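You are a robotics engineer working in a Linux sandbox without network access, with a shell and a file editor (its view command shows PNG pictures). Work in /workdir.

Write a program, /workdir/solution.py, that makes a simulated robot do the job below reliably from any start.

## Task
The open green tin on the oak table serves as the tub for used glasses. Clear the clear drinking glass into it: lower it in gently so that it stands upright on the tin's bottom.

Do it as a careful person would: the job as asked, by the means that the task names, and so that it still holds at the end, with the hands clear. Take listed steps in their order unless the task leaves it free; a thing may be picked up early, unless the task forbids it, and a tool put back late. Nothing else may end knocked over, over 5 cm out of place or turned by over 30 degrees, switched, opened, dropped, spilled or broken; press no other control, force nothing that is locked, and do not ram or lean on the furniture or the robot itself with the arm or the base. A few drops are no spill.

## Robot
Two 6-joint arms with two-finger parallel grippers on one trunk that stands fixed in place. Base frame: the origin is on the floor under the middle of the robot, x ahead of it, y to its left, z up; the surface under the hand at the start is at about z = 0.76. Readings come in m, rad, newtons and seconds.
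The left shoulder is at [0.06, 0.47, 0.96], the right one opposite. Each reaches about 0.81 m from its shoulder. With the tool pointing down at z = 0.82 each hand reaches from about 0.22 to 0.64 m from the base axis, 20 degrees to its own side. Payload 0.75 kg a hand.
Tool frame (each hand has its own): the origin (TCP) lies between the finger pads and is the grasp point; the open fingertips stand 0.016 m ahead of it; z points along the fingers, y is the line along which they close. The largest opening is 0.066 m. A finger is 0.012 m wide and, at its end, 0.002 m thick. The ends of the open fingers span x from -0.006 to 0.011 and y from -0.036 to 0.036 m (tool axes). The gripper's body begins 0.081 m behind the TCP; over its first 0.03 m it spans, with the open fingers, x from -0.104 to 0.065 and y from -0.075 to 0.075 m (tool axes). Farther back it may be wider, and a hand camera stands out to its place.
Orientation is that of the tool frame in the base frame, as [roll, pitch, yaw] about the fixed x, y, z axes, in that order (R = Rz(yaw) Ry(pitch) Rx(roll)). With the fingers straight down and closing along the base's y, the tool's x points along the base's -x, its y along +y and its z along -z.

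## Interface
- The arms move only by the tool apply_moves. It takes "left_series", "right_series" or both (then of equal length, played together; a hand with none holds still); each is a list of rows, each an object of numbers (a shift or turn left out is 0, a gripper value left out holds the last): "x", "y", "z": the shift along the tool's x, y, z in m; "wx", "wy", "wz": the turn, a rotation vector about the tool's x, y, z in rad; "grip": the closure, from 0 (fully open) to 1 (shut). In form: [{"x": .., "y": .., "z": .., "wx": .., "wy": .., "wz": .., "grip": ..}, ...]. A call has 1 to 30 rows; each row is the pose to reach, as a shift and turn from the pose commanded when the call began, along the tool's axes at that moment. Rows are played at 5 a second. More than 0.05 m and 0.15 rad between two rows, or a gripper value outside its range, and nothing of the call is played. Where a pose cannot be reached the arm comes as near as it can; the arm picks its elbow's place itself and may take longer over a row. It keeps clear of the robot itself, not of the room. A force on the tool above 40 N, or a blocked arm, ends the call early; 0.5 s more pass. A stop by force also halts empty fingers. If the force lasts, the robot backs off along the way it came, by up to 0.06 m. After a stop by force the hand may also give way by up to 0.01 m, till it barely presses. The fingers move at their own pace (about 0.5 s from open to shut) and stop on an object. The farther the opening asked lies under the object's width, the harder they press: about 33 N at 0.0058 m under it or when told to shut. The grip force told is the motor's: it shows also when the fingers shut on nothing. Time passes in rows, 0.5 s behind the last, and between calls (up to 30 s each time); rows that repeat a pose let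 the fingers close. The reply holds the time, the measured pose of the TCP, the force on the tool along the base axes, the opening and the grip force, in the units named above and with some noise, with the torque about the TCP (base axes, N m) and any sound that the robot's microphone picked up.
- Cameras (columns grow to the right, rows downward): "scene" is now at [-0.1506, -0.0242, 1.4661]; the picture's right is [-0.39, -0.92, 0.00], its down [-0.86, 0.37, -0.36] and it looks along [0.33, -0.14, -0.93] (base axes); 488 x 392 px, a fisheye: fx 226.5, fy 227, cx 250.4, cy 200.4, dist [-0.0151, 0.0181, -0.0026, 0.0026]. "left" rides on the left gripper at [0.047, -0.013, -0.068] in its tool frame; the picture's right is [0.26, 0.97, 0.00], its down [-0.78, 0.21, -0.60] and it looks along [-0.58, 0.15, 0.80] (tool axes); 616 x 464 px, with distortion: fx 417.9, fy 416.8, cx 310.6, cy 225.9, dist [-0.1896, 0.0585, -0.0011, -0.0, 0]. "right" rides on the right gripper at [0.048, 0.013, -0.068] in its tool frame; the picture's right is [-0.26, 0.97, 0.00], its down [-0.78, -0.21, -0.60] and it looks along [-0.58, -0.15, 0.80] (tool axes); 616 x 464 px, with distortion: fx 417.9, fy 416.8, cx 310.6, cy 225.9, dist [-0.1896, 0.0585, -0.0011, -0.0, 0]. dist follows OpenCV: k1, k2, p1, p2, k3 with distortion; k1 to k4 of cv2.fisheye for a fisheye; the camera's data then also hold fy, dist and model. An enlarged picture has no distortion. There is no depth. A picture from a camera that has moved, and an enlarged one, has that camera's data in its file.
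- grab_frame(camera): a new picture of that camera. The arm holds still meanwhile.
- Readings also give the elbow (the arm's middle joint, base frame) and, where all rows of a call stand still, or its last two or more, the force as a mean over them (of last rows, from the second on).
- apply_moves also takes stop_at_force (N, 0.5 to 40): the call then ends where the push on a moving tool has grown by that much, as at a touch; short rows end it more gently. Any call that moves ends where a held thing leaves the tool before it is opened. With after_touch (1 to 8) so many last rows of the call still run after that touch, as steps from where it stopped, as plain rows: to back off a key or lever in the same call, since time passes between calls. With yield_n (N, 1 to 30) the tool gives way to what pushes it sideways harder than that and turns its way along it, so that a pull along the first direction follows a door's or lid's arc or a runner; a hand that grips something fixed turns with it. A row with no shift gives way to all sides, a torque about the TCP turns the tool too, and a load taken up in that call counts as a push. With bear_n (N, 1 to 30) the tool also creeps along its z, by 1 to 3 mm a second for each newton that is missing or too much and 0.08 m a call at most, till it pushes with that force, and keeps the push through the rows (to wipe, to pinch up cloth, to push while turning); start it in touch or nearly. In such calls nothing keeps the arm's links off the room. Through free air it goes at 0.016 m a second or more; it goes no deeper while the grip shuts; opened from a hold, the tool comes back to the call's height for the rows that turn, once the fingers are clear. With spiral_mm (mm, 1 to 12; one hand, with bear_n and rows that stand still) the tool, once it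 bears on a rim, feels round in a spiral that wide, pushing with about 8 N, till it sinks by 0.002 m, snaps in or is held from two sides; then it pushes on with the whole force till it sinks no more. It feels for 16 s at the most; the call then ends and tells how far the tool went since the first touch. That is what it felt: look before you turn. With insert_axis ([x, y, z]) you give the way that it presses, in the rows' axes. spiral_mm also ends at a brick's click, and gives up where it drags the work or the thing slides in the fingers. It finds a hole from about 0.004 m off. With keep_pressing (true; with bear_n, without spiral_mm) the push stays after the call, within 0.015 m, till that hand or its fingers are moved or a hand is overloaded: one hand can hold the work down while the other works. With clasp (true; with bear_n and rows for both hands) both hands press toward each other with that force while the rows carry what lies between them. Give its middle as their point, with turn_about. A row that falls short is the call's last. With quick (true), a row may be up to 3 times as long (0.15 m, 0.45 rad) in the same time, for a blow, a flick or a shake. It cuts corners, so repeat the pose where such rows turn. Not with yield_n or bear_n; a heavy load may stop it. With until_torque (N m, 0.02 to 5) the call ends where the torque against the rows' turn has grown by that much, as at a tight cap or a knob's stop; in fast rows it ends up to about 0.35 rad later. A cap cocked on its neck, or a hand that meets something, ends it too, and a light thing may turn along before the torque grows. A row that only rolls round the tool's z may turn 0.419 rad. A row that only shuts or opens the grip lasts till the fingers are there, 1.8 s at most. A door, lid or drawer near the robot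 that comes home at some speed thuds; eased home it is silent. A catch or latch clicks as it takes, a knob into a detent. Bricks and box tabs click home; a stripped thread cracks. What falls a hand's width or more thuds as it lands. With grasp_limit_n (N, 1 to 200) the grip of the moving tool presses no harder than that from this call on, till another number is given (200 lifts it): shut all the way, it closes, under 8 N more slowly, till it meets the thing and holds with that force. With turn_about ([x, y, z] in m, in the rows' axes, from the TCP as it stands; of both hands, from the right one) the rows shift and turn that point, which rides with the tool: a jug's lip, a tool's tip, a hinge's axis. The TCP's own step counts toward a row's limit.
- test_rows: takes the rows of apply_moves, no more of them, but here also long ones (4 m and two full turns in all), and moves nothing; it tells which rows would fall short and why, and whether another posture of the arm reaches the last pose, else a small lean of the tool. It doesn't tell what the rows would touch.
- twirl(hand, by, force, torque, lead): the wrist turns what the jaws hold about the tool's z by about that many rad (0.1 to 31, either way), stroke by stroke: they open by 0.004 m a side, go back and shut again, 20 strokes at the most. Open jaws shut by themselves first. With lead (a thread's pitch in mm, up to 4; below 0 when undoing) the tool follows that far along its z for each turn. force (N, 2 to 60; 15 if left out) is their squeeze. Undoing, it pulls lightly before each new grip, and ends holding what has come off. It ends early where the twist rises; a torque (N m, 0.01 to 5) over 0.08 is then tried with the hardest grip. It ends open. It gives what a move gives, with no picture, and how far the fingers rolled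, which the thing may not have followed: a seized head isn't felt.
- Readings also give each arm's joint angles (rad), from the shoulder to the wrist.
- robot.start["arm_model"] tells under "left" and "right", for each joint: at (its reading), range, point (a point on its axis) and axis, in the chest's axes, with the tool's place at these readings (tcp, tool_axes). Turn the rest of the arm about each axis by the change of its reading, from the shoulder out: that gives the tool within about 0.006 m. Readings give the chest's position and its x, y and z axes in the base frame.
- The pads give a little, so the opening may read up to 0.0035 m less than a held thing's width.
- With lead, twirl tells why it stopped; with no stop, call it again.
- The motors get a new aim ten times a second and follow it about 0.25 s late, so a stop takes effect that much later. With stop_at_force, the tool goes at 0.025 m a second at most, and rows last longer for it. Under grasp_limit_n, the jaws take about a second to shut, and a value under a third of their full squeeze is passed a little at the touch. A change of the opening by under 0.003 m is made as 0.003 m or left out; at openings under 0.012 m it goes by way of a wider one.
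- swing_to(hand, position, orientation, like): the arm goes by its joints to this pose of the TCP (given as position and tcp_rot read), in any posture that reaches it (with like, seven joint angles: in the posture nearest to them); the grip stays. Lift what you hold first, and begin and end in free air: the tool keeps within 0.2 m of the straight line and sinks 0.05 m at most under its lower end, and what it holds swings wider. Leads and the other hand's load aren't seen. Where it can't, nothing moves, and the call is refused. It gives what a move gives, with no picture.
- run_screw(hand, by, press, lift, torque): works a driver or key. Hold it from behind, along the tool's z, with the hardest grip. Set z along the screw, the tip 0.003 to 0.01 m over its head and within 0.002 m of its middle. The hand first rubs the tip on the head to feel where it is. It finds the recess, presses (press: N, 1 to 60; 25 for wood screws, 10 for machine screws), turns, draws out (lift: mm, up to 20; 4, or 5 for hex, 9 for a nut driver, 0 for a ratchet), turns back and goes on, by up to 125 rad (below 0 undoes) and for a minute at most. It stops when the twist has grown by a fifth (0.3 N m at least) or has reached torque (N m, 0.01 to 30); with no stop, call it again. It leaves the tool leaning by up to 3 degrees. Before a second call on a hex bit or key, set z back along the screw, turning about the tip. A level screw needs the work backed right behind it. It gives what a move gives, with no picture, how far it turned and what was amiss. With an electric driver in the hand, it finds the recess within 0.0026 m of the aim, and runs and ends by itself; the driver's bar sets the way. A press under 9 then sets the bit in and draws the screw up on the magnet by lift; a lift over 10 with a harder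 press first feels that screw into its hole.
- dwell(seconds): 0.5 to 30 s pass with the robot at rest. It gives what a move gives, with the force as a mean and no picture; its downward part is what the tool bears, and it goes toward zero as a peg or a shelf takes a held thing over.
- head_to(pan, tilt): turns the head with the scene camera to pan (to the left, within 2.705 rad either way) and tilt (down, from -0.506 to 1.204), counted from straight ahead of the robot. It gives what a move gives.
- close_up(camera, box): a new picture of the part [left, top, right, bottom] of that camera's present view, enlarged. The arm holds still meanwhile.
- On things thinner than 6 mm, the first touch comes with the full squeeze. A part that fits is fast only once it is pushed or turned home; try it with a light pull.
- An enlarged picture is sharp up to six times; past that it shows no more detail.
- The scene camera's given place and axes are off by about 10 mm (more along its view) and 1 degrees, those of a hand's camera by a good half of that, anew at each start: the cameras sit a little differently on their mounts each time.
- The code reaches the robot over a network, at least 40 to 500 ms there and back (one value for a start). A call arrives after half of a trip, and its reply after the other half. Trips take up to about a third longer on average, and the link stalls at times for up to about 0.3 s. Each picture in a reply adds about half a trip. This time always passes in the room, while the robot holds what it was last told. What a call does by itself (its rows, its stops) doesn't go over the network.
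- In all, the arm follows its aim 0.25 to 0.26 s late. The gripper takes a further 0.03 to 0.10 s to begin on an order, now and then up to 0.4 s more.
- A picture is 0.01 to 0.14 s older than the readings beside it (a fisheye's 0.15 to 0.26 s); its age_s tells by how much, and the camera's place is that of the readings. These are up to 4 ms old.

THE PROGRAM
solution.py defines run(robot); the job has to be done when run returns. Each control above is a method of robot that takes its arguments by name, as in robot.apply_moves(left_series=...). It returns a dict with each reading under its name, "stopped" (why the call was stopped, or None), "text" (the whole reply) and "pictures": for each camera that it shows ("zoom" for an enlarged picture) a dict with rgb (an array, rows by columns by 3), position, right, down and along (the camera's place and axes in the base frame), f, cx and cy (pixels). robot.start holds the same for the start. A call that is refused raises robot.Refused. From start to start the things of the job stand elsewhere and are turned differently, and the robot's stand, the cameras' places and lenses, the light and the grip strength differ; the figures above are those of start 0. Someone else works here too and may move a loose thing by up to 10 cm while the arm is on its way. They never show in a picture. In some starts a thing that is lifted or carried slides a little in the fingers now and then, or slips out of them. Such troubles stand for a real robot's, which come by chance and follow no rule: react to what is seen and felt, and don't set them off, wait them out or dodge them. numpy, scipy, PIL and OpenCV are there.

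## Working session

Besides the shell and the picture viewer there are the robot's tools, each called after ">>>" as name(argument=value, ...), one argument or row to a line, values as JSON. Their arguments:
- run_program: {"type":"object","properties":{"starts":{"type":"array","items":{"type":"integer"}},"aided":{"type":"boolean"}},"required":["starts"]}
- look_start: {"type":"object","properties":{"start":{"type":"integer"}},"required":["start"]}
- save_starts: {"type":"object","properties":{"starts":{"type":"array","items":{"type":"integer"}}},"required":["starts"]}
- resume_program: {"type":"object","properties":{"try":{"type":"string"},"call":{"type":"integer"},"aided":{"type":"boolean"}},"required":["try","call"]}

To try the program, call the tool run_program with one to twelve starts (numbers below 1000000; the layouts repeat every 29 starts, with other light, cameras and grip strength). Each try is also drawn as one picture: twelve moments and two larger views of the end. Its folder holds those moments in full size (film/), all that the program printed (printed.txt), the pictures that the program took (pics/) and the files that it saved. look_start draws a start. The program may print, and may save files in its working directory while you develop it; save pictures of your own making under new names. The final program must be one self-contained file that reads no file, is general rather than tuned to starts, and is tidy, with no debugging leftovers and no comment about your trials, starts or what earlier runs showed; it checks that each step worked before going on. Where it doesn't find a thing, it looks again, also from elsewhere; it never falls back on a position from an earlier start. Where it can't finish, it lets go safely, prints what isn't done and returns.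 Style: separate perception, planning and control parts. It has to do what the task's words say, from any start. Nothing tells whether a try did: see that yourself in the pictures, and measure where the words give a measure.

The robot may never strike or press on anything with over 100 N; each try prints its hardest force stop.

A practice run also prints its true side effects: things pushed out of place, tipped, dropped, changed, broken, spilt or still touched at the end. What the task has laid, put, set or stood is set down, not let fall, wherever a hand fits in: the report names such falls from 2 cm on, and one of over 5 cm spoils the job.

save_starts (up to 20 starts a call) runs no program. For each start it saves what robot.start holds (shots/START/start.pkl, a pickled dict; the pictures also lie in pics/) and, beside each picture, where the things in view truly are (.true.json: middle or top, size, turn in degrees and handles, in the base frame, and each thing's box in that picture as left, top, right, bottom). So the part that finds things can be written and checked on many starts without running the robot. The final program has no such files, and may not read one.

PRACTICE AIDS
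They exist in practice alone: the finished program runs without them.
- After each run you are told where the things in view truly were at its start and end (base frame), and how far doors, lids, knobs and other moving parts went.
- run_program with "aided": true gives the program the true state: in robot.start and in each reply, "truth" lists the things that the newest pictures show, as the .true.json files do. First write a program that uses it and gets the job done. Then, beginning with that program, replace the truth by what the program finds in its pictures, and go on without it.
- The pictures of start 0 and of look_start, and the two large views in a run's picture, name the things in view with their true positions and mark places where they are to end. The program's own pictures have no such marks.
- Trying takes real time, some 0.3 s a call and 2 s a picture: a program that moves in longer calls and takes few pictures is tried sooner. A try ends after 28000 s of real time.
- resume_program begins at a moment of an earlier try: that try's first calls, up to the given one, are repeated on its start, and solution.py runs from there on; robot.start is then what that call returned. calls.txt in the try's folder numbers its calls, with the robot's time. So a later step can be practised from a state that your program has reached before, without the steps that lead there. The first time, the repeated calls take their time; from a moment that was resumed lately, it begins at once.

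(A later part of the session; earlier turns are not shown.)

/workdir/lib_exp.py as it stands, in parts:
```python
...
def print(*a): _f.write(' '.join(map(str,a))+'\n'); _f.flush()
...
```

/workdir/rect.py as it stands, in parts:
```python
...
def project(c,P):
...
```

View /workdir/view/a.png

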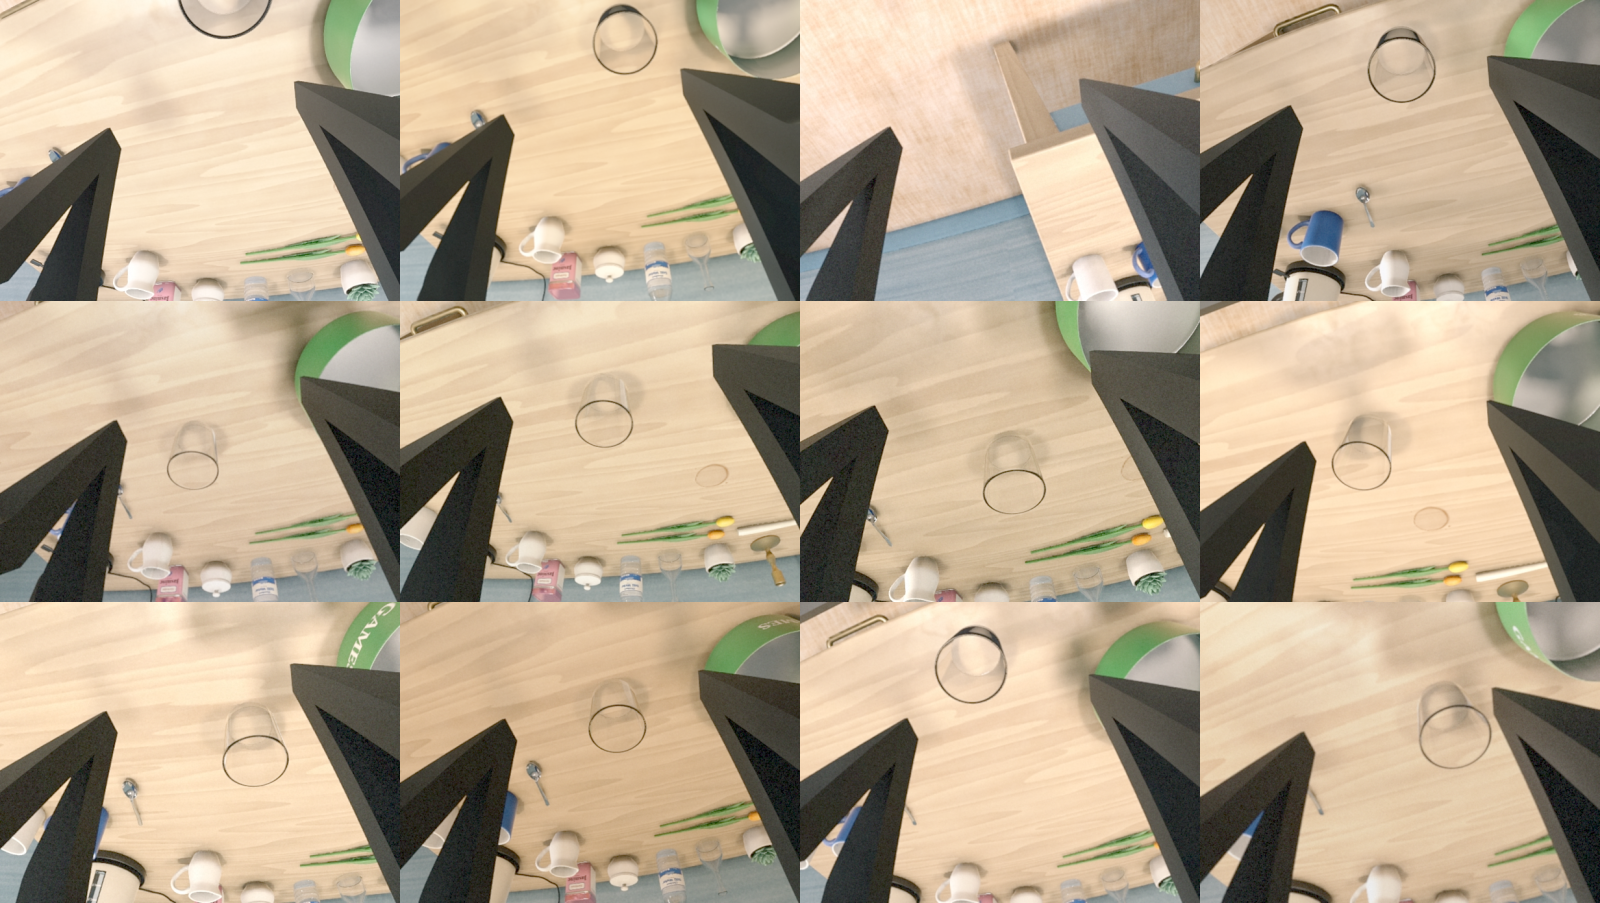

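```bash
cd /workdir; cat > tips1.py <<'E'
import pickle,numpy as np,cv2
from scipy.spatial.transform import Rotation as Ro
from scipy.optimize import least_squares
from scipy import ndimage as ni
from rect import project
np.set_printoptions(precision=4,suppress=True,linewidth=200)
D=[]
for i in range(40):
    s=pickle.load(open(f'shots/{i}/start.pkl','rb'))
    for h in ('right','left'):
        c=dict(s['pictures'][h]); R=Ro.from_euler('xyz',s[h+'_tcp_rot']).as_matrix(); p=np.array(s[h+'_position'])
        for k in('right','down','along'): c[k]=R.T@c[k]
        c['position']=R.T@(c['position']-p)
        g=cv2.GaussianBlur(c['rgb'].max(2).astype(np.float32),(0,0),.7); m=g<75
        sd=ni.distance_transform_edt(~m)-ni.distance_transform_edt(m); sd-=.5*np.sign(sd)
        D.append((h,c,cv2.GaussianBlur(sd.astype(np.float32),(0,0),.7)))
def pts(m):
    A=np.array([m[0],.033,-.014]);B=np.array([m[1],.033,.016]);C=np.array([m[2],.033,.016]);C2=np.array([m[2],m[3],.016]);E=np.array([m[4],m[5],-.004])
    t=np.linspace(.08,.92,10)[:,None]
    P=np.vstack([A+(B-A)*t,B+(C-B)*(.15+.7*t),C2+(E-C2)*t]); return np.vstack([P,P*[1,-1,1]])
def res(m,d,x):
    h,c,sd=d; P=pts(m); P=Ro.from_rotvec(x[3:]).apply(P-c['position'])+c['position']-x[:3]
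    uv=project(c,P); return ni.map_coordinates(sd,[uv[:,1],uv[:,0]],order=1,mode='nearest')
m=np.array([-.011,-.006,.006,.035,.009,.043]); X=np.zeros((len(D),6)); sig=np.r_[[.005]*3,[.009]*3]
for it in range(7):
    for j,d in enumerate(D):
        for fs in ([20,3,1] if it<2 else [1]):
            X[j]=least_squares(lambda x:np.r_[res(m,d,x),x/sig],X[j],loss='cauchy',f_scale=fs,x_scale=sig,diff_step=None).x
    e=np.array([np.sqrt(np.mean(res(m,d,x)**2)) for d,x in zip(D,X)]); good=[j for j in np.argsort(e)[:50]]
    m=least_squares(lambda m:np.r_[np.concatenate([res(m,D[j],X[j]) for j in good]),(m-[-.011,-.006,.006,.035,.009,.043])/.001],m,loss='cauchy',x_scale=.001).x
    print(m,np.median(e),np.sort(e)[[10,60,70]])
for h in('right','left'):
    js=[j for j in range(len(D)) if D[j][0]==h and e[j]<1.5]; print(h,len(js),X[js].mean(0),X[js].std(0))
print(np.median([res(m,D[j],X[j]) for j in good],0).round(1))
E
python3 tips1.py
```

```text
[-0.0113 -0.0036  0.0059  0.0351  0.009   0.0429] 2.1118302 [1.6041 3.9757 5.7479]
[-0.0111 -0.0036  0.0058  0.0355  0.0092  0.0419] 1.1148689 [0.5004 3.3906 5.1406]
[-0.0109 -0.0036  0.0058  0.0357  0.0095  0.041 ] 0.999426 [0.375  3.4195 5.0783]
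[-0.0108 -0.0036  0.0057  0.0358  0.0096  0.0407] 1.0563796 [0.3059 3.3354 5.0959]
[-0.0108 -0.0036  0.0057  0.0358  0.0097  0.0404] 1.0739878 [0.2912 3.3357 5.0948]
[-0.0107 -0.0037  0.0057  0.0358  0.0098  0.0402] 1.0704548 [0.2896 3.3644 5.0797]
[-0.0107 -0.0037  0.0058  0.0355  0.0099  0.0399] 1.0174519 [0.2842 3.3857 5.0328]
right 34 [-0.0057 -0.0031 -0.004   0.0303 -0.0642  0.0121] [0.0051 0.0021 0.0073 0.0112 0.0186 0.0075]
left 11 [-0.0068  0.0032 -0.0048 -0.0321 -0.0625 -0.0133] [0.0034 0.0028 0.0039 0.0174 0.0173 0.0109]
[ 0.1  0.1  0.2  0.1  0.2  0.1  0.1  0.   0.  -0.1 -0.3 -0.3 -0.3 -0.2 -0.  -0.  -0.1  0.   0.1  0.3  0.  -0.1 -0.  -0.   0.   0.1  0.   0.   0.  -0.   0.   0.   0.1  0.   0.   0.   0.   0.   0.1
  0.1 -0.4 -0.3 -0.2 -0.1 -0.1  0.   0.1  0.2  0.2  0.3 -0.1 -0.  -0.  -0.  -0.  -0.  -0.   0.1  0.1  0.1]
```

```bash
cd /workdir; cat > tips2.py <<'E'
exec(open('tips1.py').read().split("def pts(m)")[0])
# corners by polygon fit
def corners(c,sd,side):
    m=(sd<0).astype(np.uint8); m=cv2.morphologyEx(m,cv2.MORPH_OPEN,np.ones((3,3)))
    tip=project(c,np.array([0,side*.033,.016]))
    x0,y0=int(tip[0]-110),int(tip[1]-90); x0=max(x0,0);y0=max(y0,0)
    w=m[y0:y0+220,x0:x0+220]
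    cs=cv2.findContours(w,cv2.RETR_EXTERNAL,cv2.CHAIN_APPROX_NONE)[0]
    if not cs: return None
    cn=max(cs,key=cv2.contourArea); ap=cv2.approxPolyDP(cn,1.6,True)[:,0]
    inner=[p for p in ap if 1<p[0]<w.shape[1]-2 and 1<p[1]<w.shape[0]-2]
    return [tuple(int(v) for v in p+[x0,y0]) for p in ap],len(inner)
for j in (0,1,2,6,16,17):
    h,c,sd=D[j]
    for side in(-1,1): print(j,h,side,corners(c,sd,side), project(c,np.array([[-.006,side*.033,.016],[.006,side*.033,.016]])).round().tolist())
im=np.hstack([cv2.resize((255*(D[0][1]['rgb'][y:y+200,x:x+200,::-1]/255.)**.4).astype(np.uint8),None,fx=3,fy=3) for x,y in((40,170),(416,100))])
cv2.imwrite('view/a.png',im)
E
python3 tips2.py
```

```text
0 right -1 ([(169, 198), (163, 199), (101, 239), (92, 234), (95, 240), (89, 239), (91, 243), (84, 246), (82, 251), (73, 257), (73, 341), (87, 341), (108, 317), (110, 320), (100, 341), (166, 341), (185, 228)], 12) [[193.0, 231.0], [173.0, 193.0]]
0 right 1 ([(455, 126), (457, 165), (515, 280), (562, 280), (562, 142), (532, 137), (513, 131)], 4) [[455.0, 174.0], [451.0, 127.0]]
1 left -1 ([(166, 99), (153, 98), (117, 102), (105, 87), (109, 95), (107, 101), (58, 108), (58, 280), (91, 280), (129, 204), (162, 146)], 8) [[167.0, 174.0], [171.0, 128.0]]
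1 left 1 ([(461, 172), (444, 204), (471, 341), (548, 342), (519, 283), (522, 281), (548, 308), (548, 218), (544, 214), (548, 209), (548, 202), (542, 212), (538, 213), (471, 175)], 8) [[430.0, 232.0], [450.0, 193.0]]
2 right -1 ([(159, 177), (132, 189), (81, 221), (71, 220), (71, 314), (103, 279), (107, 280), (80, 335), (151, 334), (175, 210)], 6) [[191.0, 226.0], [171.0, 187.0]]
2 right 1 ([(433, 107), (437, 146), (462, 193), (501, 274), (562, 274), (562, 121), (444, 106)], 4) [[455.0, 168.0], [451.0, 121.0]]
6 right -1 ([(139, 163), (121, 170), (70, 198), (70, 276), (79, 268), (81, 269), (70, 290), (70, 336), (127, 336), (140, 270), (157, 202), (157, 196)], 7) [[191.0, 227.0], [170.0, 188.0]]
6 right 1 ([(443, 87), (446, 132), (480, 195), (518, 274), (561, 274), (561, 93), (538, 93), (467, 86)], 5) [[454.0, 169.0], [450.0, 122.0]]
16 right -1 ([(163, 169), (73, 218), (73, 304), (107, 270), (109, 271), (73, 341), (153, 341), (158, 325), (166, 330), (163, 320), (157, 314), (179, 199)], 8) [[193.0, 231.0], [173.0, 193.0]]
16 right 1 ([(448, 96), (451, 137), (486, 200), (526, 281), (562, 281), (562, 103)], 3) [[455.0, 175.0], [451.0, 128.0]]
17 left -1 ([(111, 61), (103, 61), (100, 76), (101, 85), (99, 87), (96, 86), (98, 61), (73, 61), (69, 87), (57, 90), (57, 280), (65, 279), (96, 220), (127, 171), (133, 176), (137, 185), (137, 201), (152, 211), (162, 212), (168, 209), (177, 209), (179, 204), (193, 204), (193, 202), (180, 199), (156, 188), (135, 173), (129, 166), (149, 131), (151, 87), (109, 86), (107, 80)], 25) [[166.0, 174.0], [169.0, 128.0]]
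17 left 1 ([(454, 162), (437, 194), (437, 201), (454, 281), (464, 342), (546, 342), (513, 276), (516, 274), (546, 305), (546, 211), (461, 163)], 7) [[428.0, 232.0], [448.0, 194.0]]
```

View /workdir/view/a.png

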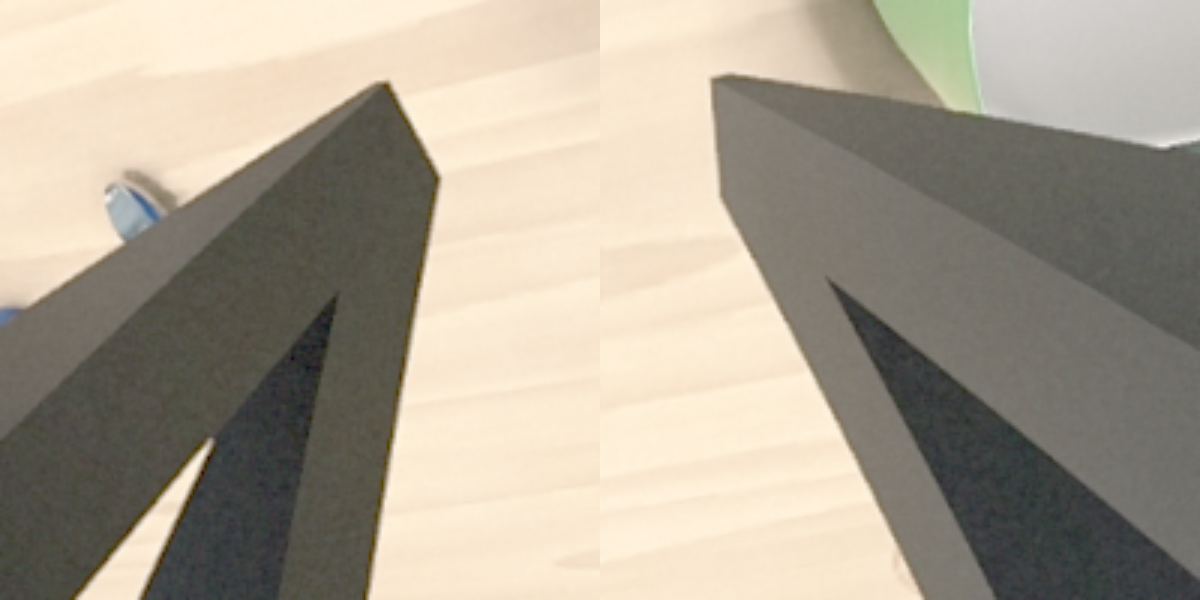

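```bash
cd /workdir; cat > tips3.py <<'E'
exec(open('tips1.py').read().split("def pts(m)")[0])
from scipy.sparse import lil_matrix
def pts(m):
    xb,xc,zt,yc,sa,sx,sy,y0=m
    B=np.array([xb,y0,zt]);C=np.array([xc,y0,zt]);C2=np.array([xc,yc,zt]);A=B+.03*np.array([sa,0,-1]);E=C2+.02*np.array([sx,sy,-1])
    t=np.linspace(.08,.92,10)[:,None]
    P=np.vstack([A+(B-A)*t,B+(C-B)*(.15+.7*t),C2+(E-C2)*t]); return np.vstack([P,P*[1,-1,1]])
def res(m,d,x):
    h,c,sd=d; P=pts(m); P=Ro.from_rotvec(x[3:]).apply(P-c['position'])+c['position']-x[:3]
    uv=project(c,P); return ni.map_coordinates(sd,[uv[:,1],uv[:,0]],order=1,mode='nearest')
m0=np.array([-.001,.009,.018,.035,-.25,.25,.25,.033]); ms=np.array([.01,.01,.01,.002,.3,.3,.3,.0003]); m=m0.copy(); X=np.zeros((len(D),6)); sig=np.r_[[.005]*3,[.008]*3]
for it in range(4):
    for j,d in enumerate(D):
        X[j]=0
        for fs in [20,3,1]:
            X[j]=least_squares(lambda x:np.r_[res(m,d,x)*.3,x/sig],X[j],loss='cauchy',f_scale=fs,x_scale=sig).x
    e=np.array([np.percentile(abs(res(m,d,x)),90) for d,x in zip(D,X)]); good=list(np.argsort(e)[:45])
    def F(v):
        mm=v[:8]*ms+m0; xs=v[8:].reshape(-1,6)
        return np.r_[np.concatenate([np.r_[np.clip(res(mm,D[j],x*sig),-3,3)*.5,x] for j,x in zip(good,xs)]),v[:8]]
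    S=lil_matrix((66*len(good)+8,8+6*len(good)),dtype=int); S[:,:8]=1
    for k in range(len(good)): S[66*k:66*k+66,8+6*k:14+6*k]=1
    v=least_squares(F,np.r_[(m-m0)/ms,(X[good]/sig).ravel()],jac_sparsity=S,max_nfev=60).x
    m=v[:8]*ms+m0; X[good]=v[8:].reshape(-1,6)*sig
    print(m,np.sort(e)[[10,30,45,60,70]])
for h in('right','left'):
    js=[j for j in good if D[j][0]==h]; print(h,len(js),X[js].mean(0),X[js].std(0))
print(np.median([res(m,D[j],X[j]) for j in good],0).round(1))
E
python3 tips3.py
```

```text
[-0.0015  0.0081  0.0179  0.0345 -0.1869  0.2449  0.2972  0.033 ] [2.3022 2.8258 3.1237 4.1549 5.6343]
[-0.0017  0.0081  0.0179  0.0342 -0.1772  0.242   0.3088  0.033 ] [0.8454 1.0364 1.245  2.4649 5.6154]
[-0.0015  0.0083  0.0178  0.0341 -0.1735  0.2465  0.3001  0.033 ] [0.7863 1.0352 1.2753 2.5223 5.8183]
[-0.0014  0.0085  0.0176  0.0339 -0.171   0.2468  0.3039  0.033 ] [0.7453 1.0841 1.3255 2.1845 5.2823]
right 35 [ 0.0016 -0.0013  0.0014  0.0105 -0.     -0.0005] [0.0056 0.0027 0.007  0.0075 0.0023 0.003 ]
left 10 [ 0.0008  0.0012  0.     -0.0132 -0.0003  0.0018] [0.0049 0.0027 0.0054 0.007  0.0019 0.0033]
[ 1.2  1.1  0.8  0.5  0.4  0.2  0.1 -0.1 -0.4 -0.5 -0.4 -0.5 -0.4 -0.3 -0.2 -0.3 -0.3 -0.2 -0.  -0.   0.2  0.2  0.1  0.1  0.1  0.2  0.1  0.1  0.1 -0.1 -0.7 -0.6 -0.4 -0.3 -0.2 -0.   0.1  0.1  0.2
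  0.4  0.1  0.1  0.2  0.2  0.1  0.2  0.1  0.1  0.1  0.2 -0.1 -0.  -0.1 -0.1 -0.1 -0.  -0.  -0.  -0.  -0. ]
```

```bash
cd /workdir; mkdir -p src
cat > src/a_head.py <<'E'
"""Stand the clear drinking glass upright in the open green tin.

The glass is wider than the jaws, so it is pinched by its wall, one finger
inside and one outside. The scene camera finds glass, tin and free table; the
hand cameras, calibrated on their own fingertips, give the exact places. Where
no arm has a good hold at both ends, the glass is first set down on the table
where the other arm can take it.
"""
from dataclasses import dataclass, replace

import cv2
import numpy as np
from scipy import ndimage
from scipy.optimize import least_squares
from scipy.spatial.transform import Rotation

# The things (m).
TABLE_Z = 0.76
GLASS_HEIGHT = 0.092
GLASS_RADIUS = 0.040
RIM_RADIUS = 0.038          # to the middle of the wall, which shows as a dark ring
TIN_HEIGHT = 0.085
TIN_RADIUS = 0.098
TIN_FLOOR = 0.004

# The robot (m).
SHOULDERS = {"left": np.array([0.06, 0.47, 0.96]), "right": np.array([0.06, -0.47, 0.96])}
UPPER_ARM, FOREARM, HAND_LENGTH = 0.306, 0.300, 0.200
FULL_OPENING = 0.066
PAD_X = 0.0025              # the pads' middle, along the tool's x
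TIP_Z = 0.0165              # the fingertips, along the tool's z

UP = np.array([0.0, 0.0, 1.0])


def unit(vector):
    return vector / np.linalg.norm(vector, axis=-1, keepdims=True)


def level(vector):
    """The horizontal part of a vector."""
    return np.asarray(vector) * [1.0, 1.0, 0.0]


def apart(a, b):
    """The horizontal distance between points."""
    return np.linalg.norm(level(np.asarray(a) - b), axis=-1)


def at_height(point, z):
    return level(point) + z * UP


def bearing(angle):
    """Horizontal unit vectors at these angles from the base's x."""
    return np.stack([np.cos(angle), np.sin(angle), np.zeros_like(angle)], axis=-1)


def turn_between(a, b):
    """The smallest rotation that takes the unit vector a to b."""
    return Rotation.align_vectors([b], [a])[0].as_matrix()


E
cat > src/b_perception.py <<'E'
# ---------------------------------------------------------------- perception

class View:
    """A picture with its camera; shift corrects the camera's given place."""

    def __init__(self, picture, shift=0.0):
        self.data = picture
        self.position = np.asarray(picture["position"], float) + shift
        self.axes = np.array([picture["right"], picture["down"], picture["along"]], float)
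        self.rgb = cv2.GaussianBlur(np.asarray(picture["rgb"], np.float32), (0, 0), 0.6)
        total = self.rgb.sum(axis=2) + 24.0
        red, green, blue = np.moveaxis(self.rgb, 2, 0) / total
        self.brightness = np.log(total)
        self.greenness = green - np.maximum(red, blue)
        self.yellowness = (red + green) / 2 - blue
        self.redness = red - green

    def project(self, points):
        """The pixels (column, row) of points; far outside for those out of sight."""
        x, y, z = np.moveaxis((points - self.position) @ self.axes.T, -1, 0)
        model, k = self.data.get("model"), self.data.get("dist")
        off_axis = np.hypot(x, y) + 1e-9
        angle = np.arctan2(off_axis, z)
        if model == "fisheye":
            scale = angle * np.polyval([k[3], k[2], k[1], k[0], 1.0], angle ** 2) / off_axis
            a, b = x * scale, y * scale
            hidden = angle > 1.5
        else:
            a, b = x / np.maximum(z, 1e-6), y / np.maximum(z, 1e-6)
            hidden = angle > 1.35
            if model is not None:
                r2 = a * a + b * b
                scale = np.polyval([k[4], k[1], k[0], 1.0], r2)
                a, b = (a * scale + 2 * k[2] * a * b + k[3] * (r2 + 2 * a * a),
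                        b * scale + 2 * k[3] * a * b + k[2] * (r2 + 2 * b * b))
                hidden = angle > 1.0
        pixels = np.stack([self.data["cx"] + self.data["f"] * a,
                           self.data["cy"] + self.data.get("fy", self.data["f"]) * b], axis=-1)
        return np.where(hidden[..., None], -1e4, pixels)

    @staticmethod
    def sample(image, pixels):
        """The image's values at the pixels; NaN outside."""
        return ndimage.map_coordinates(image, [pixels[..., 1], pixels[..., 0]], order=1, cval=np.nan)

    def pixels_per_metre(self, point):
        step = 0.001 * unit(np.cross(point - self.position, UP))
        return np.linalg.norm(self.project(point + step) - self.project(point)) / 0.001

    def rectify(self, image, grid):
        """The image as seen on a level grid of points."""
        cell = np.linalg.norm(grid[1, 0] - grid[0, 0])
        blur = 0.4 * cell * self.pixels_per_metre(grid[len(grid) // 2, grid.shape[1] // 2])
        if blur > 0.5:
            image = cv2.GaussianBlur(image, (0, 0), min(blur, 3.0))
        return self.sample(image, self.project(grid))


@dataclass
class Circle:
    centre: np.ndarray
    normal: np.ndarray
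    support: float          # the share of the circle that the picture confirms


def level_grid(centre, half, cell):
    steps = np.arange(-half, half + cell / 2, cell)
    x, y = np.meshgrid(steps, steps, indexing="ij")
    return np.dstack([x, y, np.zeros_like(x)]) + centre


def peaks(score, spacing, count):
    """The indices of the highest local maxima of a map."""
    found = np.argwhere((score == ndimage.maximum_filter(score, spacing)) & (score > 0))
    return [tuple(index) for index in found[np.argsort(-score[tuple(found.T)])[:count]]]


def dark_line(view, pixels, step, scale):
    """Along each profile, how much darker a rim-wide band is than both its sides."""
    band = 0.0026 * scale / step
    profile = ndimage.gaussian_filter1d(view.sample(view.brightness, pixels), max(0.3 * band, 0.5), axis=1)
    side = int(round(band + 1.2 / step))
    padded = np.pad(profile, ((0, 0), (side, side)), constant_values=np.nan)
    return (np.minimum(padded[:, :-2 * side], padded[:, 2 * side:]) - profile) / 0.09


def grey_to_colour(view, pixels, step, scale):
    """Along each profile, the step from the tin's grey inside to its paint or the oak."""
    profile = view.sample(view.yellowness, pixels)
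    return ndimage.gaussian_filter1d(profile, 1.2 / step, axis=1, order=1) * (3.0 / step) / 0.03


def fit_circle(view, detector, centre, radius, windows, tilt_sigma):
    """Fit a nearly level circle of known radius to where the detector exceeds 1."""
    spokes = bearing(np.linspace(0, 2 * np.pi, 90, endpoint=False))
    tangents = np.cross(UP, spokes)
    prior = np.array([0.05, 0.05, 0.03, tilt_sigma, tilt_sigma])
    step = 0.5

    def outline(change, turned=0.0):
        tilt = Rotation.from_rotvec([change[3], change[4], 0.0])
        return view.project(centre + change[:3] + radius * tilt.apply(spokes + turned * tangents))

    change = np.zeros(5)
    for window in windows:
        pixels = outline(change)
        along = outline(change, 0.01) - pixels
        outward = np.stack([along[:, 1], -along[:, 0]], axis=1)
        outward /= np.linalg.norm(outward, axis=1, keepdims=True) + 1e-9
        outward *= np.sign(np.median(np.sum(outward * (pixels - view.project(centre + change[:3])), axis=1)))
        scale = np.clip(view.pixels_per_metre(centre + change[:3]), 100.0, 8000.0)
        width = max(window * scale, 1.5)
        offsets = np.arange(-1, 1, step / (width + 0.006 * scale + 6)) * (width + 0.006 * scale + 6)
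        response = np.nan_to_num(detector(view, pixels[:, None] + offsets[:, None] * outward[:, None], step, scale))
        response[:, np.abs(offsets) > width] = 0.0
        is_peak = (response == ndimage.maximum_filter1d(response, 3, axis=1)) & (response > 1.0)
        is_peak &= np.abs(offsets) < width - step
        merit = is_peak * np.sqrt(np.abs(response)) * (1.0 - 0.5 * (offsets / width) ** 2)
        seen = is_peak.any(axis=1)
        if seen.sum() < 15:
            return None
        marks = pixels + offsets[merit.argmax(axis=1), None] * outward

        def misses(change):
            return np.sum((outline(change) - marks) * outward, axis=1)[seen]

        def residuals(change):
            spread = max(0.2 * width, 0.5)
            miss = misses(change) / spread
            return np.r_[np.sign(miss) * np.sqrt(np.log1p(miss ** 2)), change / prior]

        change = least_squares(residuals, change, x_scale=prior).x
    support = np.sum(np.abs(misses(change)) < max(0.0008 * scale, 1.0)) / len(spokes)
    normal = Rotation.from_rotvec([change[3], change[4], 0.0]).apply(UP)
    return Circle(centre + change[:3], normal, support)


def ring_candidates(view, around, half, count):
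    """Places at the height of 'around' where a dark ring of the rim's size may lie."""
    cell, side = 0.002, 2.4
    grid = level_grid(around, half + 1.3 * RIM_RADIUS, cell)
    flat = view.rectify(view.brightness, grid).astype(np.float32)
    radii = RIM_RADIUS / cell * np.arange(0.84, 1.2, 0.05)
    votes = np.zeros((len(radii),) + flat.shape, np.float32)

    def shifted(image, by, fill):
        matrix = np.float32([[1, 0, by[1]], [0, 1, by[0]]])
        return cv2.warpAffine(image, matrix, image.shape[::-1], borderValue=fill)

    for way in bearing(np.linspace(0, np.pi, 18, endpoint=False)):
        ridge = np.minimum(shifted(flat, side * way, np.nan), shifted(flat, -side * way, np.nan)) - flat
        ridge = cv2.dilate(np.clip(np.nan_to_num(ridge) - 0.02, 0.0, 0.12), np.ones((3, 3)))
        ridge -= cv2.blur(ridge, (15, 15))
        for vote, radius in zip(votes, radii):
            vote += shifted(ridge, radius * way, 0.0) + shifted(ridge, -radius * way, 0.0)
    places = []
    for index in peaks(votes.max(axis=0), 15, count):
        size = radii[votes[(slice(None),) + index].argmax()] * cell / RIM_RADIUS
        places.append(view.position + (grid[index] - view.position) / size)
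    return places


def find_rims(view, around, half, tilt_sigma):
    """The dark rings near 'around' that may be the rim of the upright glass, best first."""
    rims = [fit_circle(view, dark_line, place, RIM_RADIUS, (0.007, 0.005, 0.003, 0.002), tilt_sigma)
            for place in ring_candidates(view, around, half, 4)]
    return sorted((rim for rim in rims if rim and rim.support > 0.5), key=lambda rim: -rim.support)


def tin_candidates(view, around, half, cell):
    """Places where a green wall stands below a grey opening of the tin's size."""
    grid = level_grid(around, half, cell)
    green = np.clip((view.greenness - 0.03) / 0.03, 0.0, 1.0)
    grey = (1.0 - green) * np.clip((0.085 - view.yellowness) / 0.03, 0.0, 1.0)
    toward = level(view.position - grid)
    facing = np.arctan2(toward[..., 1], toward[..., 0])

    def share(image, angles, radii, depths):
        return np.mean([np.nan_to_num(view.sample(image, view.project(grid + r * bearing(facing + a) - d * UP)))
                        for a in angles for r in radii for d in depths], axis=0)

    all_round = np.linspace(0, 2 * np.pi, 10, endpoint=False)
    wall = share(green, np.linspace(-0.9, 0.9, 7), [TIN_RADIUS], TIN_HEIGHT * np.array([0.2, 0.5, 0.8]))
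    opening = share(grey, all_round, TIN_RADIUS * np.array([0.5, 0.9]), [0.0])
    beyond = share(grey, all_round, [1.15 * TIN_RADIUS], [0.0])
    score = np.sqrt(wall) * opening * (1.0 - 0.5 * beyond)
    return [grid[index] for index in peaks(score, int(0.1 / cell), 2) if score[index] > 0.2]


def fit_tin(view, place, tilt_sigma):
    """The tin's rim, starting from a place within about 2 cm of it."""
    rim = fit_circle(view, grey_to_colour, place, TIN_RADIUS, (0.025, 0.015, 0.008, 0.004, 0.003), tilt_sigma)
    return rim if rim and rim.support > 0.4 else None


def finger_outline():
    """Points on the open fingers' outline in the tool frame, and their edges' directions."""
    far, near = (np.array([PAD_X + x, FULL_OPENING / 2, TIP_Z]) for x in (-0.005, 0.005))
    back = near + [0.0, 0.001, 0.0]
    corners = [(far + 0.025 * np.array([-0.17, 0.0, -1.0]), far), (far, near),
               (back, back + 0.017 * np.array([0.247, 0.30, -1.0]))]
    shares = np.linspace(0.1, 0.9, 8)[:, None]
    points = np.vstack([a + shares * (b - a) for a, b in corners])
    edges = np.repeat([unit(b - a) for a, b in corners], len(shares), axis=0)
    return np.vstack([points, points * [1, -1, 1]]), np.vstack([edges, -edges * [1, -1, 1]])


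def camera_offset(view, pose):
    """Where a hand camera truly sits against its given place (tool axes), from its open fingers.

    Returns the offset and how clearly the fingers showed (0 to 1).
    """
    points, edges = finger_outline()
    points = pose.position + points @ pose.rotation.T
    along = view.project(points + 0.001 * edges @ pose.rotation.T) - view.project(points)
    outward = unit(np.stack([-along[:, 1], along[:, 0]], axis=1))
    offset = np.zeros(3)
    for cell, reach, margin in ((0.0015, 12, 5.0), (0.0004, 5, 1.5)):
        steps = np.arange(-reach, reach + 1) * cell
        trials = offset + np.stack(np.meshgrid(steps, steps, 1.6 * steps), axis=-1).reshape(-1, 3) @ view.axes
        pixels = view.project(points - trials[:, None])
        inside, outside = (view.sample(view.brightness, pixels + way * margin * outward) for way in (-1, 1))
        contrast = np.clip(np.nan_to_num(outside - inside) / 0.8, 0.0, 1.0).mean(axis=1)
        offset = trials[contrast >= 0.99 * contrast.max()].mean(axis=0)
    return pose.rotation.T @ offset, contrast.max()


def straighten(circle, pose):
    """Correct a level circle seen by a hand for that hand's unread tilt.

    Returns the circle's centre, and the rotation from true to read orientations.
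    """
    misread = turn_between(UP, circle.normal)
    return pose.position + misread.T @ (circle.centre - pose.position), misread


E
cat > off1.py <<'E'
import pickle,glob,time,sys
exec(open('src/a_head.py').read()+open('src/b_perception.py').read())
np.set_printoptions(precision=1,suppress=True,linewidth=200)
from types import SimpleNamespace as NS
def pose(st,h): return NS(position=np.array(st[h+'_position']),rotation=Rotation.from_euler('xyz',st[h+'_tcp_rot']).as_matrix())
for d in sorted(glob.glob('runs/00[56]_*')):
    log=pickle.load(open(d+'/log.pkl','rb')); print('#',d); nh=0; nz=0; off=None
    for e in log:
        cam,pic=next(iter(e['pics'].items())); tr=e['truth']
        if cam in SHOULDERS and e['st'][cam+'_finger_gap']>.06 and nh<2 and 'tumbler' in tr:
            nh+=1; P=pose(e['st'],cam); t=time.time()
            o,q=camera_offset(View(pic),P); t1=time.time()-t
            v=View(pic,P.rotation@o); G=np.array(tr['tumbler']['centre'])+.046*UP
            r=find_rims(v,G+[.01,-.01,0],.12,.08)
            s=f'  hand off {o*1000} q {q:.2f} '
            if r:
                c,E=straighten(r[0],P); s+=f'sup {[round(float(x.support),2) for x in r]} raw {(r[0].centre-G)*1000} corr {(c-G)*1000} tilt {np.degrees(r[0].normal[:2])}'
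            print(s,'%.1f %.1f'%(t1,time.time()-t-t1))
        if cam=='zoom' and nz<2:
            nz+=1; v=View(pic)
            if nz==1:
                G=np.array(tr['tumbler']['centre'])+.046*UP; r=find_rims(v,G,.12,.015)
                print('  zoom glass',[(round(float(x.support),2),(x.centre-G)*1000) for x in r],end='')
            else:
                T=np.array(tr['games tin']['centre'])+.043*UP; c=tin_candidates(v,T,.1,.006); r=fit_tin(v,c[0],.015) if c else None
                print(' tin',r and (round(float(r.support),2),(r.centre-T)*1000,np.degrees(r.normal[:2])))
E
python3 off1.py
```

```text
# runs/005_start2
  zoom glass [(0.96, array([-7.3, 34.3,  1.9]))] tin (0.93, array([  4.4,  32.8, -11.5]), array([-0.7, -0.7]))
  hand off [  9.7  -5.2 -20.3] q 0.18 sup [0.93] raw [ -9.7 -16.4  26.7] corr [-18.9  -8.8  17.8] tilt [-4.5  3.7] 0.2 0.1
  hand off [15.6 -6.3 -3.6] q 0.14 sup [0.87, 0.64, 0.56] raw [-15.2  -4.3  -3.5] corr [-19.9  -0.3  -7.7] tilt [-4.5  3.9] 0.1 0.3
# runs/005_start4
  zoom glass [(0.97, array([-7.6,  2.6, 12.5]))] tin (0.9, array([ 3.9,  0.8, -3.5]), array([-0.7,  0. ]))
  hand off [ 15.   21.4 -25. ] q 0.20 sup [0.97] raw [-34.8   7.3  20.1] corr [-36.1   3.1  16.9] tilt [-0.6 -2. ] 0.1 0.2
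  hand off [26.6 12.1 -7.8] q 0.27  0.1 0.3
# runs/006_start1
  zoom glass [(1.0, array([-8.9, 15.3, 11.5]))] tin (1.0, array([-1.9, 13.1,  5.1]), array([-1. , -0.8]))
  hand off [ 2.9  8.1 27. ] q 0.12 sup [0.96] raw [ -9.9  -3.8 -29.7] corr [ -8.9  -6.8 -30.4] tilt [ 0.3 -1.1] 0.2 0.3
  hand off [-18.4 -17.4   1.1] q 0.20 sup [0.86] raw [25.5 -3.7  2.2] corr [25.1 -4.1  1.5] tilt [-0.5 -0.5] 0.2 0.2
# runs/006_start12
  zoom glass [(0.98, array([-7.1,  3.4, 18.1]))] tin (1.0, array([0.9, 1.8, 8. ]), array([-1.6, -0.4]))
  hand off [26.4 11.  -6.4] q 0.14 sup [0.97] raw [-27.7 -39.2   7.4] corr [-22.7 -40.2  10.4] tilt [ 2.3 -0.5] 0.1 0.2
  hand off [ 35.   -1.7 -13.3] q 0.20 sup [0.91] raw [-18.9 -56.1  -3.4] corr [-16.7 -56.8  -1.4] tilt [ 2.3 -0.7] 0.1 0.2
# runs/006_start16
  zoom glass [(0.84, array([-25.1,  24.3,  10.4])), (0.62, array([ 335.7, -151.5, -196.8]))] tin (0.67, array([-21.4,  15.2,   1.5]), array([ 0.5, -0.4]))
  hand off [ 20.9 -13.8 -11.5] q 0.12 sup [1.0, 0.68] raw [-16.9  -1.2  16.6] corr [-25.   -0.7  10.1] tilt [-3.9  0.2] 0.1 0.2
  hand off [-1.3 10.9 27.4] q 0.20 sup [0.99] raw [  7.6   5.2 -27. ] corr [  2.2   5.4 -32.8] tilt [-4.   0.1] 0.1 0.2
# runs/006_start24
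  zoom glass [(1.0, array([-19.3, -16.9,   8.1]))] tin (0.76, array([ 11.7,   4.4, -19.2]), array([-1.2, -0.7]))
  hand off [ 13.5 -21.8   5.9] q 0.16 sup [1.0] raw [-37.7   1.4  -6. ] corr [-38.9   3.9  -8.4] tilt [-0.5  1. ] 0.2 0.2
  hand off [  6.2   8.5 -35.5] q 0.26  0.1 0.2
# runs/006_start3
  zoom glass [(0.97, array([-25.5,  -6.1,   8.3]))] tin (1.0, array([-17.5,  -8.5,  -3.8]), array([-0.1,  0.6]))
  hand off [-1.9  2.1 34.1] q 0.16 sup [0.96] raw [ 12.8  -1.  -35. ] corr [ -0.2   2.8 -39.2] tilt [-4.4  1.3] 0.1 0.2
  hand off [  9.6 -23.1 -23.8] q 0.26 sup [0.77] raw [-23.7  20.3  17.6] corr [-25.7  21.1  16.9] tilt [-3.7  1.3] 0.1 0.2
# runs/006_start6
  zoom glass [(0.92, array([-14.4,  10.5,  10.9]))] tin (0.99, array([-4.8,  7.5,  3.1]), array([ 0.2, -0.2]))
  hand off [-4.3 10.7 30.9] q 0.14 sup [1.0] raw [-14.2 -16.2 -23.7] corr [-12.7  -7.7 -20.3] tilt [0.6 3.2] 0.2 0.3
  hand off [-20.3 -13.3  11. ] q 0.20 sup [0.83] raw [ 15.8 -19.5   1.6] corr [ 15.5 -16.7  -0.6] tilt [-0.4  3.5] 0.2 0.3
# runs/006_start7
  zoom glass [(0.98, array([-13.1,  -6.4,   0.2])), (0.83, array([ 308.1,   37.8, -200.5]))] tin (0.92, array([ -5.3,  -9.6, -13.8]), array([-0.3, -0.1]))
  hand off [22.  -8.   0.9] q 0.14 sup [0.94, 0.63] raw [  3.  -24.7   9.8] corr [ -7.4 -22.5  -0.5] tilt [-4.5  1. ] 0.2 0.3
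  hand off [ 10.3  23.  -22.1] q 0.35 sup [0.79, 0.79] raw [-27.2  15.7  24. ] corr [-28.7  15.5  22.5] tilt [-3.4 -0.5] 0.1 0.2
# runs/006_start9
  zoom glass [(0.96, array([-0.1, 10.8, -4.6]))] tin (0.96, array([  6.8,   9.4, -12.4]), array([ 0.1, -0.1]))
  hand off [ 20.6   9.6 -20.8] q 0.15 sup [0.98] raw [ 6.3 18.2 21.7] corr [ 1.  18.5 18.3] tilt [-2.7  0.2] 0.2 0.3
  hand off [30.8 -0.1 -9.1] q 0.20 sup [0.79] raw [-3.4 24.4 -3.1] corr [-7.1 23.9 -5.5] tilt [-3.7 -0.4] 0.2 0.3
```

```bash
cd /workdir; sed -i 's/outward = unit(np.stack(\[-along\[:, 1\], along\[:, 0\]\], axis=1))/outward = unit(np.stack([along[:, 1], -along[:, 0]], axis=1))/' src/b_perception.py; python3 off1.py | grep -v zoom | cut -c1-140
```

```text
# runs/005_start2
  hand off [-1.9  5.1  5. ] q 0.74 sup [0.93] raw [4.6 1.7 8.2] corr [-6.  10.5 -0.6] tilt [-4.5  3.7] 0.2 0.2
  hand off [-1.9  5.7  4.9] q 0.72 sup [0.84] raw [-4.4 13.8  5.1] corr [-8.4 17.3  1.2] tilt [-4.5  3.9] 0.1 0.1
# runs/005_start4
  hand off [ 1.1 -2.8 -0.4] q 0.97 sup [0.97] raw [-3.1  0.4  1.8] corr [-4.6 -4.5 -1.6] tilt [-0.6 -2. ] 0.2 0.2
  hand off [-0.1 -2.   0.2] q 0.95  0.1 0.3
# runs/006_start1
  hand off [-1.5  3.1 -3.5] q 0.80 sup [0.96] raw [-3.8 -3.8  1. ] corr [-3.  -6.3  0.4] tilt [ 0.4 -1.1] 0.1 0.4
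  hand off [-2.5  2.  -1.2] q 0.57 sup [0.86] raw [ 0.6 -2.4 -1.3] corr [ 0.2 -2.9 -1.8] tilt [-0.5 -0.6] 0.1 0.3
# runs/006_start12
  hand off [-1.6  0.1  9. ] q 0.67 sup [0.97] raw [ -2.3 -22.8  -7.7] corr [  3.3 -23.9  -3.7] tilt [ 2.3 -0.4] 0.1 0.2
  hand off [-1.8  0.7  7. ] q 0.90 sup [0.91] raw [  3.5 -20.5  -6.5] corr [  5.8 -21.3  -4. ] tilt [ 2.3 -0.7] 0.1 0.2
# runs/006_start16
  hand off [ 1.4  0.8 -0.3] q 0.98 sup [1.0, 0.68] raw [7.2 2.2 5.4] corr [-1.5  2.6 -2.4] tilt [-3.8  0.2] 0.1 0.2
  hand off [ 1.3  0.8 -0.9] q 0.96 sup [0.99] raw [ 1.6 -0.2  2.2] corr [-1.8 -0.1 -3.2] tilt [-4.  0.] 0.1 0.3
# runs/006_start24
  hand off [-4.   9.2 -2. ] q 1.00 sup [1.0] raw [-2.1  1.6  2. ] corr [-2.9  4.  -0.4] tilt [-0.4  1. ] 0.2 0.2
  hand off [-3.9  9.6 -1.7] q 0.95 sup [0.74] raw [-1.4  0.3 -0.3] corr [-2.5  1.4 -1.9] tilt [-1.4  1.4] 0.1 0.2
# runs/006_start3
  hand off [-6.1  6.3 -2.2] q 0.84 sup [0.94] raw [15.6 -6.5  1.2] corr [ 5.4 -3.5 -3.5] tilt [-4.3  1.3] 0.1 0.1
  hand off [-6.   6.6 -2.2] q 0.96 sup [0.77] raw [ 1.7 -7.1  3.3] corr [-1.3 -6.   0.3] tilt [-3.6  1.4] 0.1 0.2
# runs/006_start6
  hand off [-13.1   2.8  10.4] q 0.74 sup [1.0] raw [ -2.2 -17.7  -3.4] corr [ -1.1 -10.3  -0.1] tilt [0.5 3.2] 0.1 0.3
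  hand off [-13.1   3.2  11.5] q 0.79 sup [0.84] raw [  0.8 -10.1  -1.1] corr [ 0.4 -7.2 -2.6] tilt [-0.5  3.4] 0.1 0.3
# runs/006_start7
  hand off [5.  2.9 4.2] q 0.96 sup [0.93, 0.52] raw [10.2 -5.8  6.3] corr [-0.6 -3.5 -4.2] tilt [-4.6  1. ] 0.1 0.2
  hand off [4.6 3.2 4.3] q 0.96 sup [0.79] raw [-0.9  8.5  4.4] corr [-3.6  8.1  1.5] tilt [-3.4 -0.6] 0.1 0.2
# runs/006_start9
  hand off [ 6.4 -1.3  1.9] q 0.97 sup [0.92] raw [-1.5  1.  -0. ] corr [-7.9  1.1 -2.8] tilt [-2.7  0. ] 0.1 0.2
  hand off [ 6.1 -1.6  0.9] q 0.91 sup [0.79] raw [-0.7 -2.   0.3] corr [-4.2 -2.4 -2. ] tilt [-3.7 -0.5] 0.1 0.2
```

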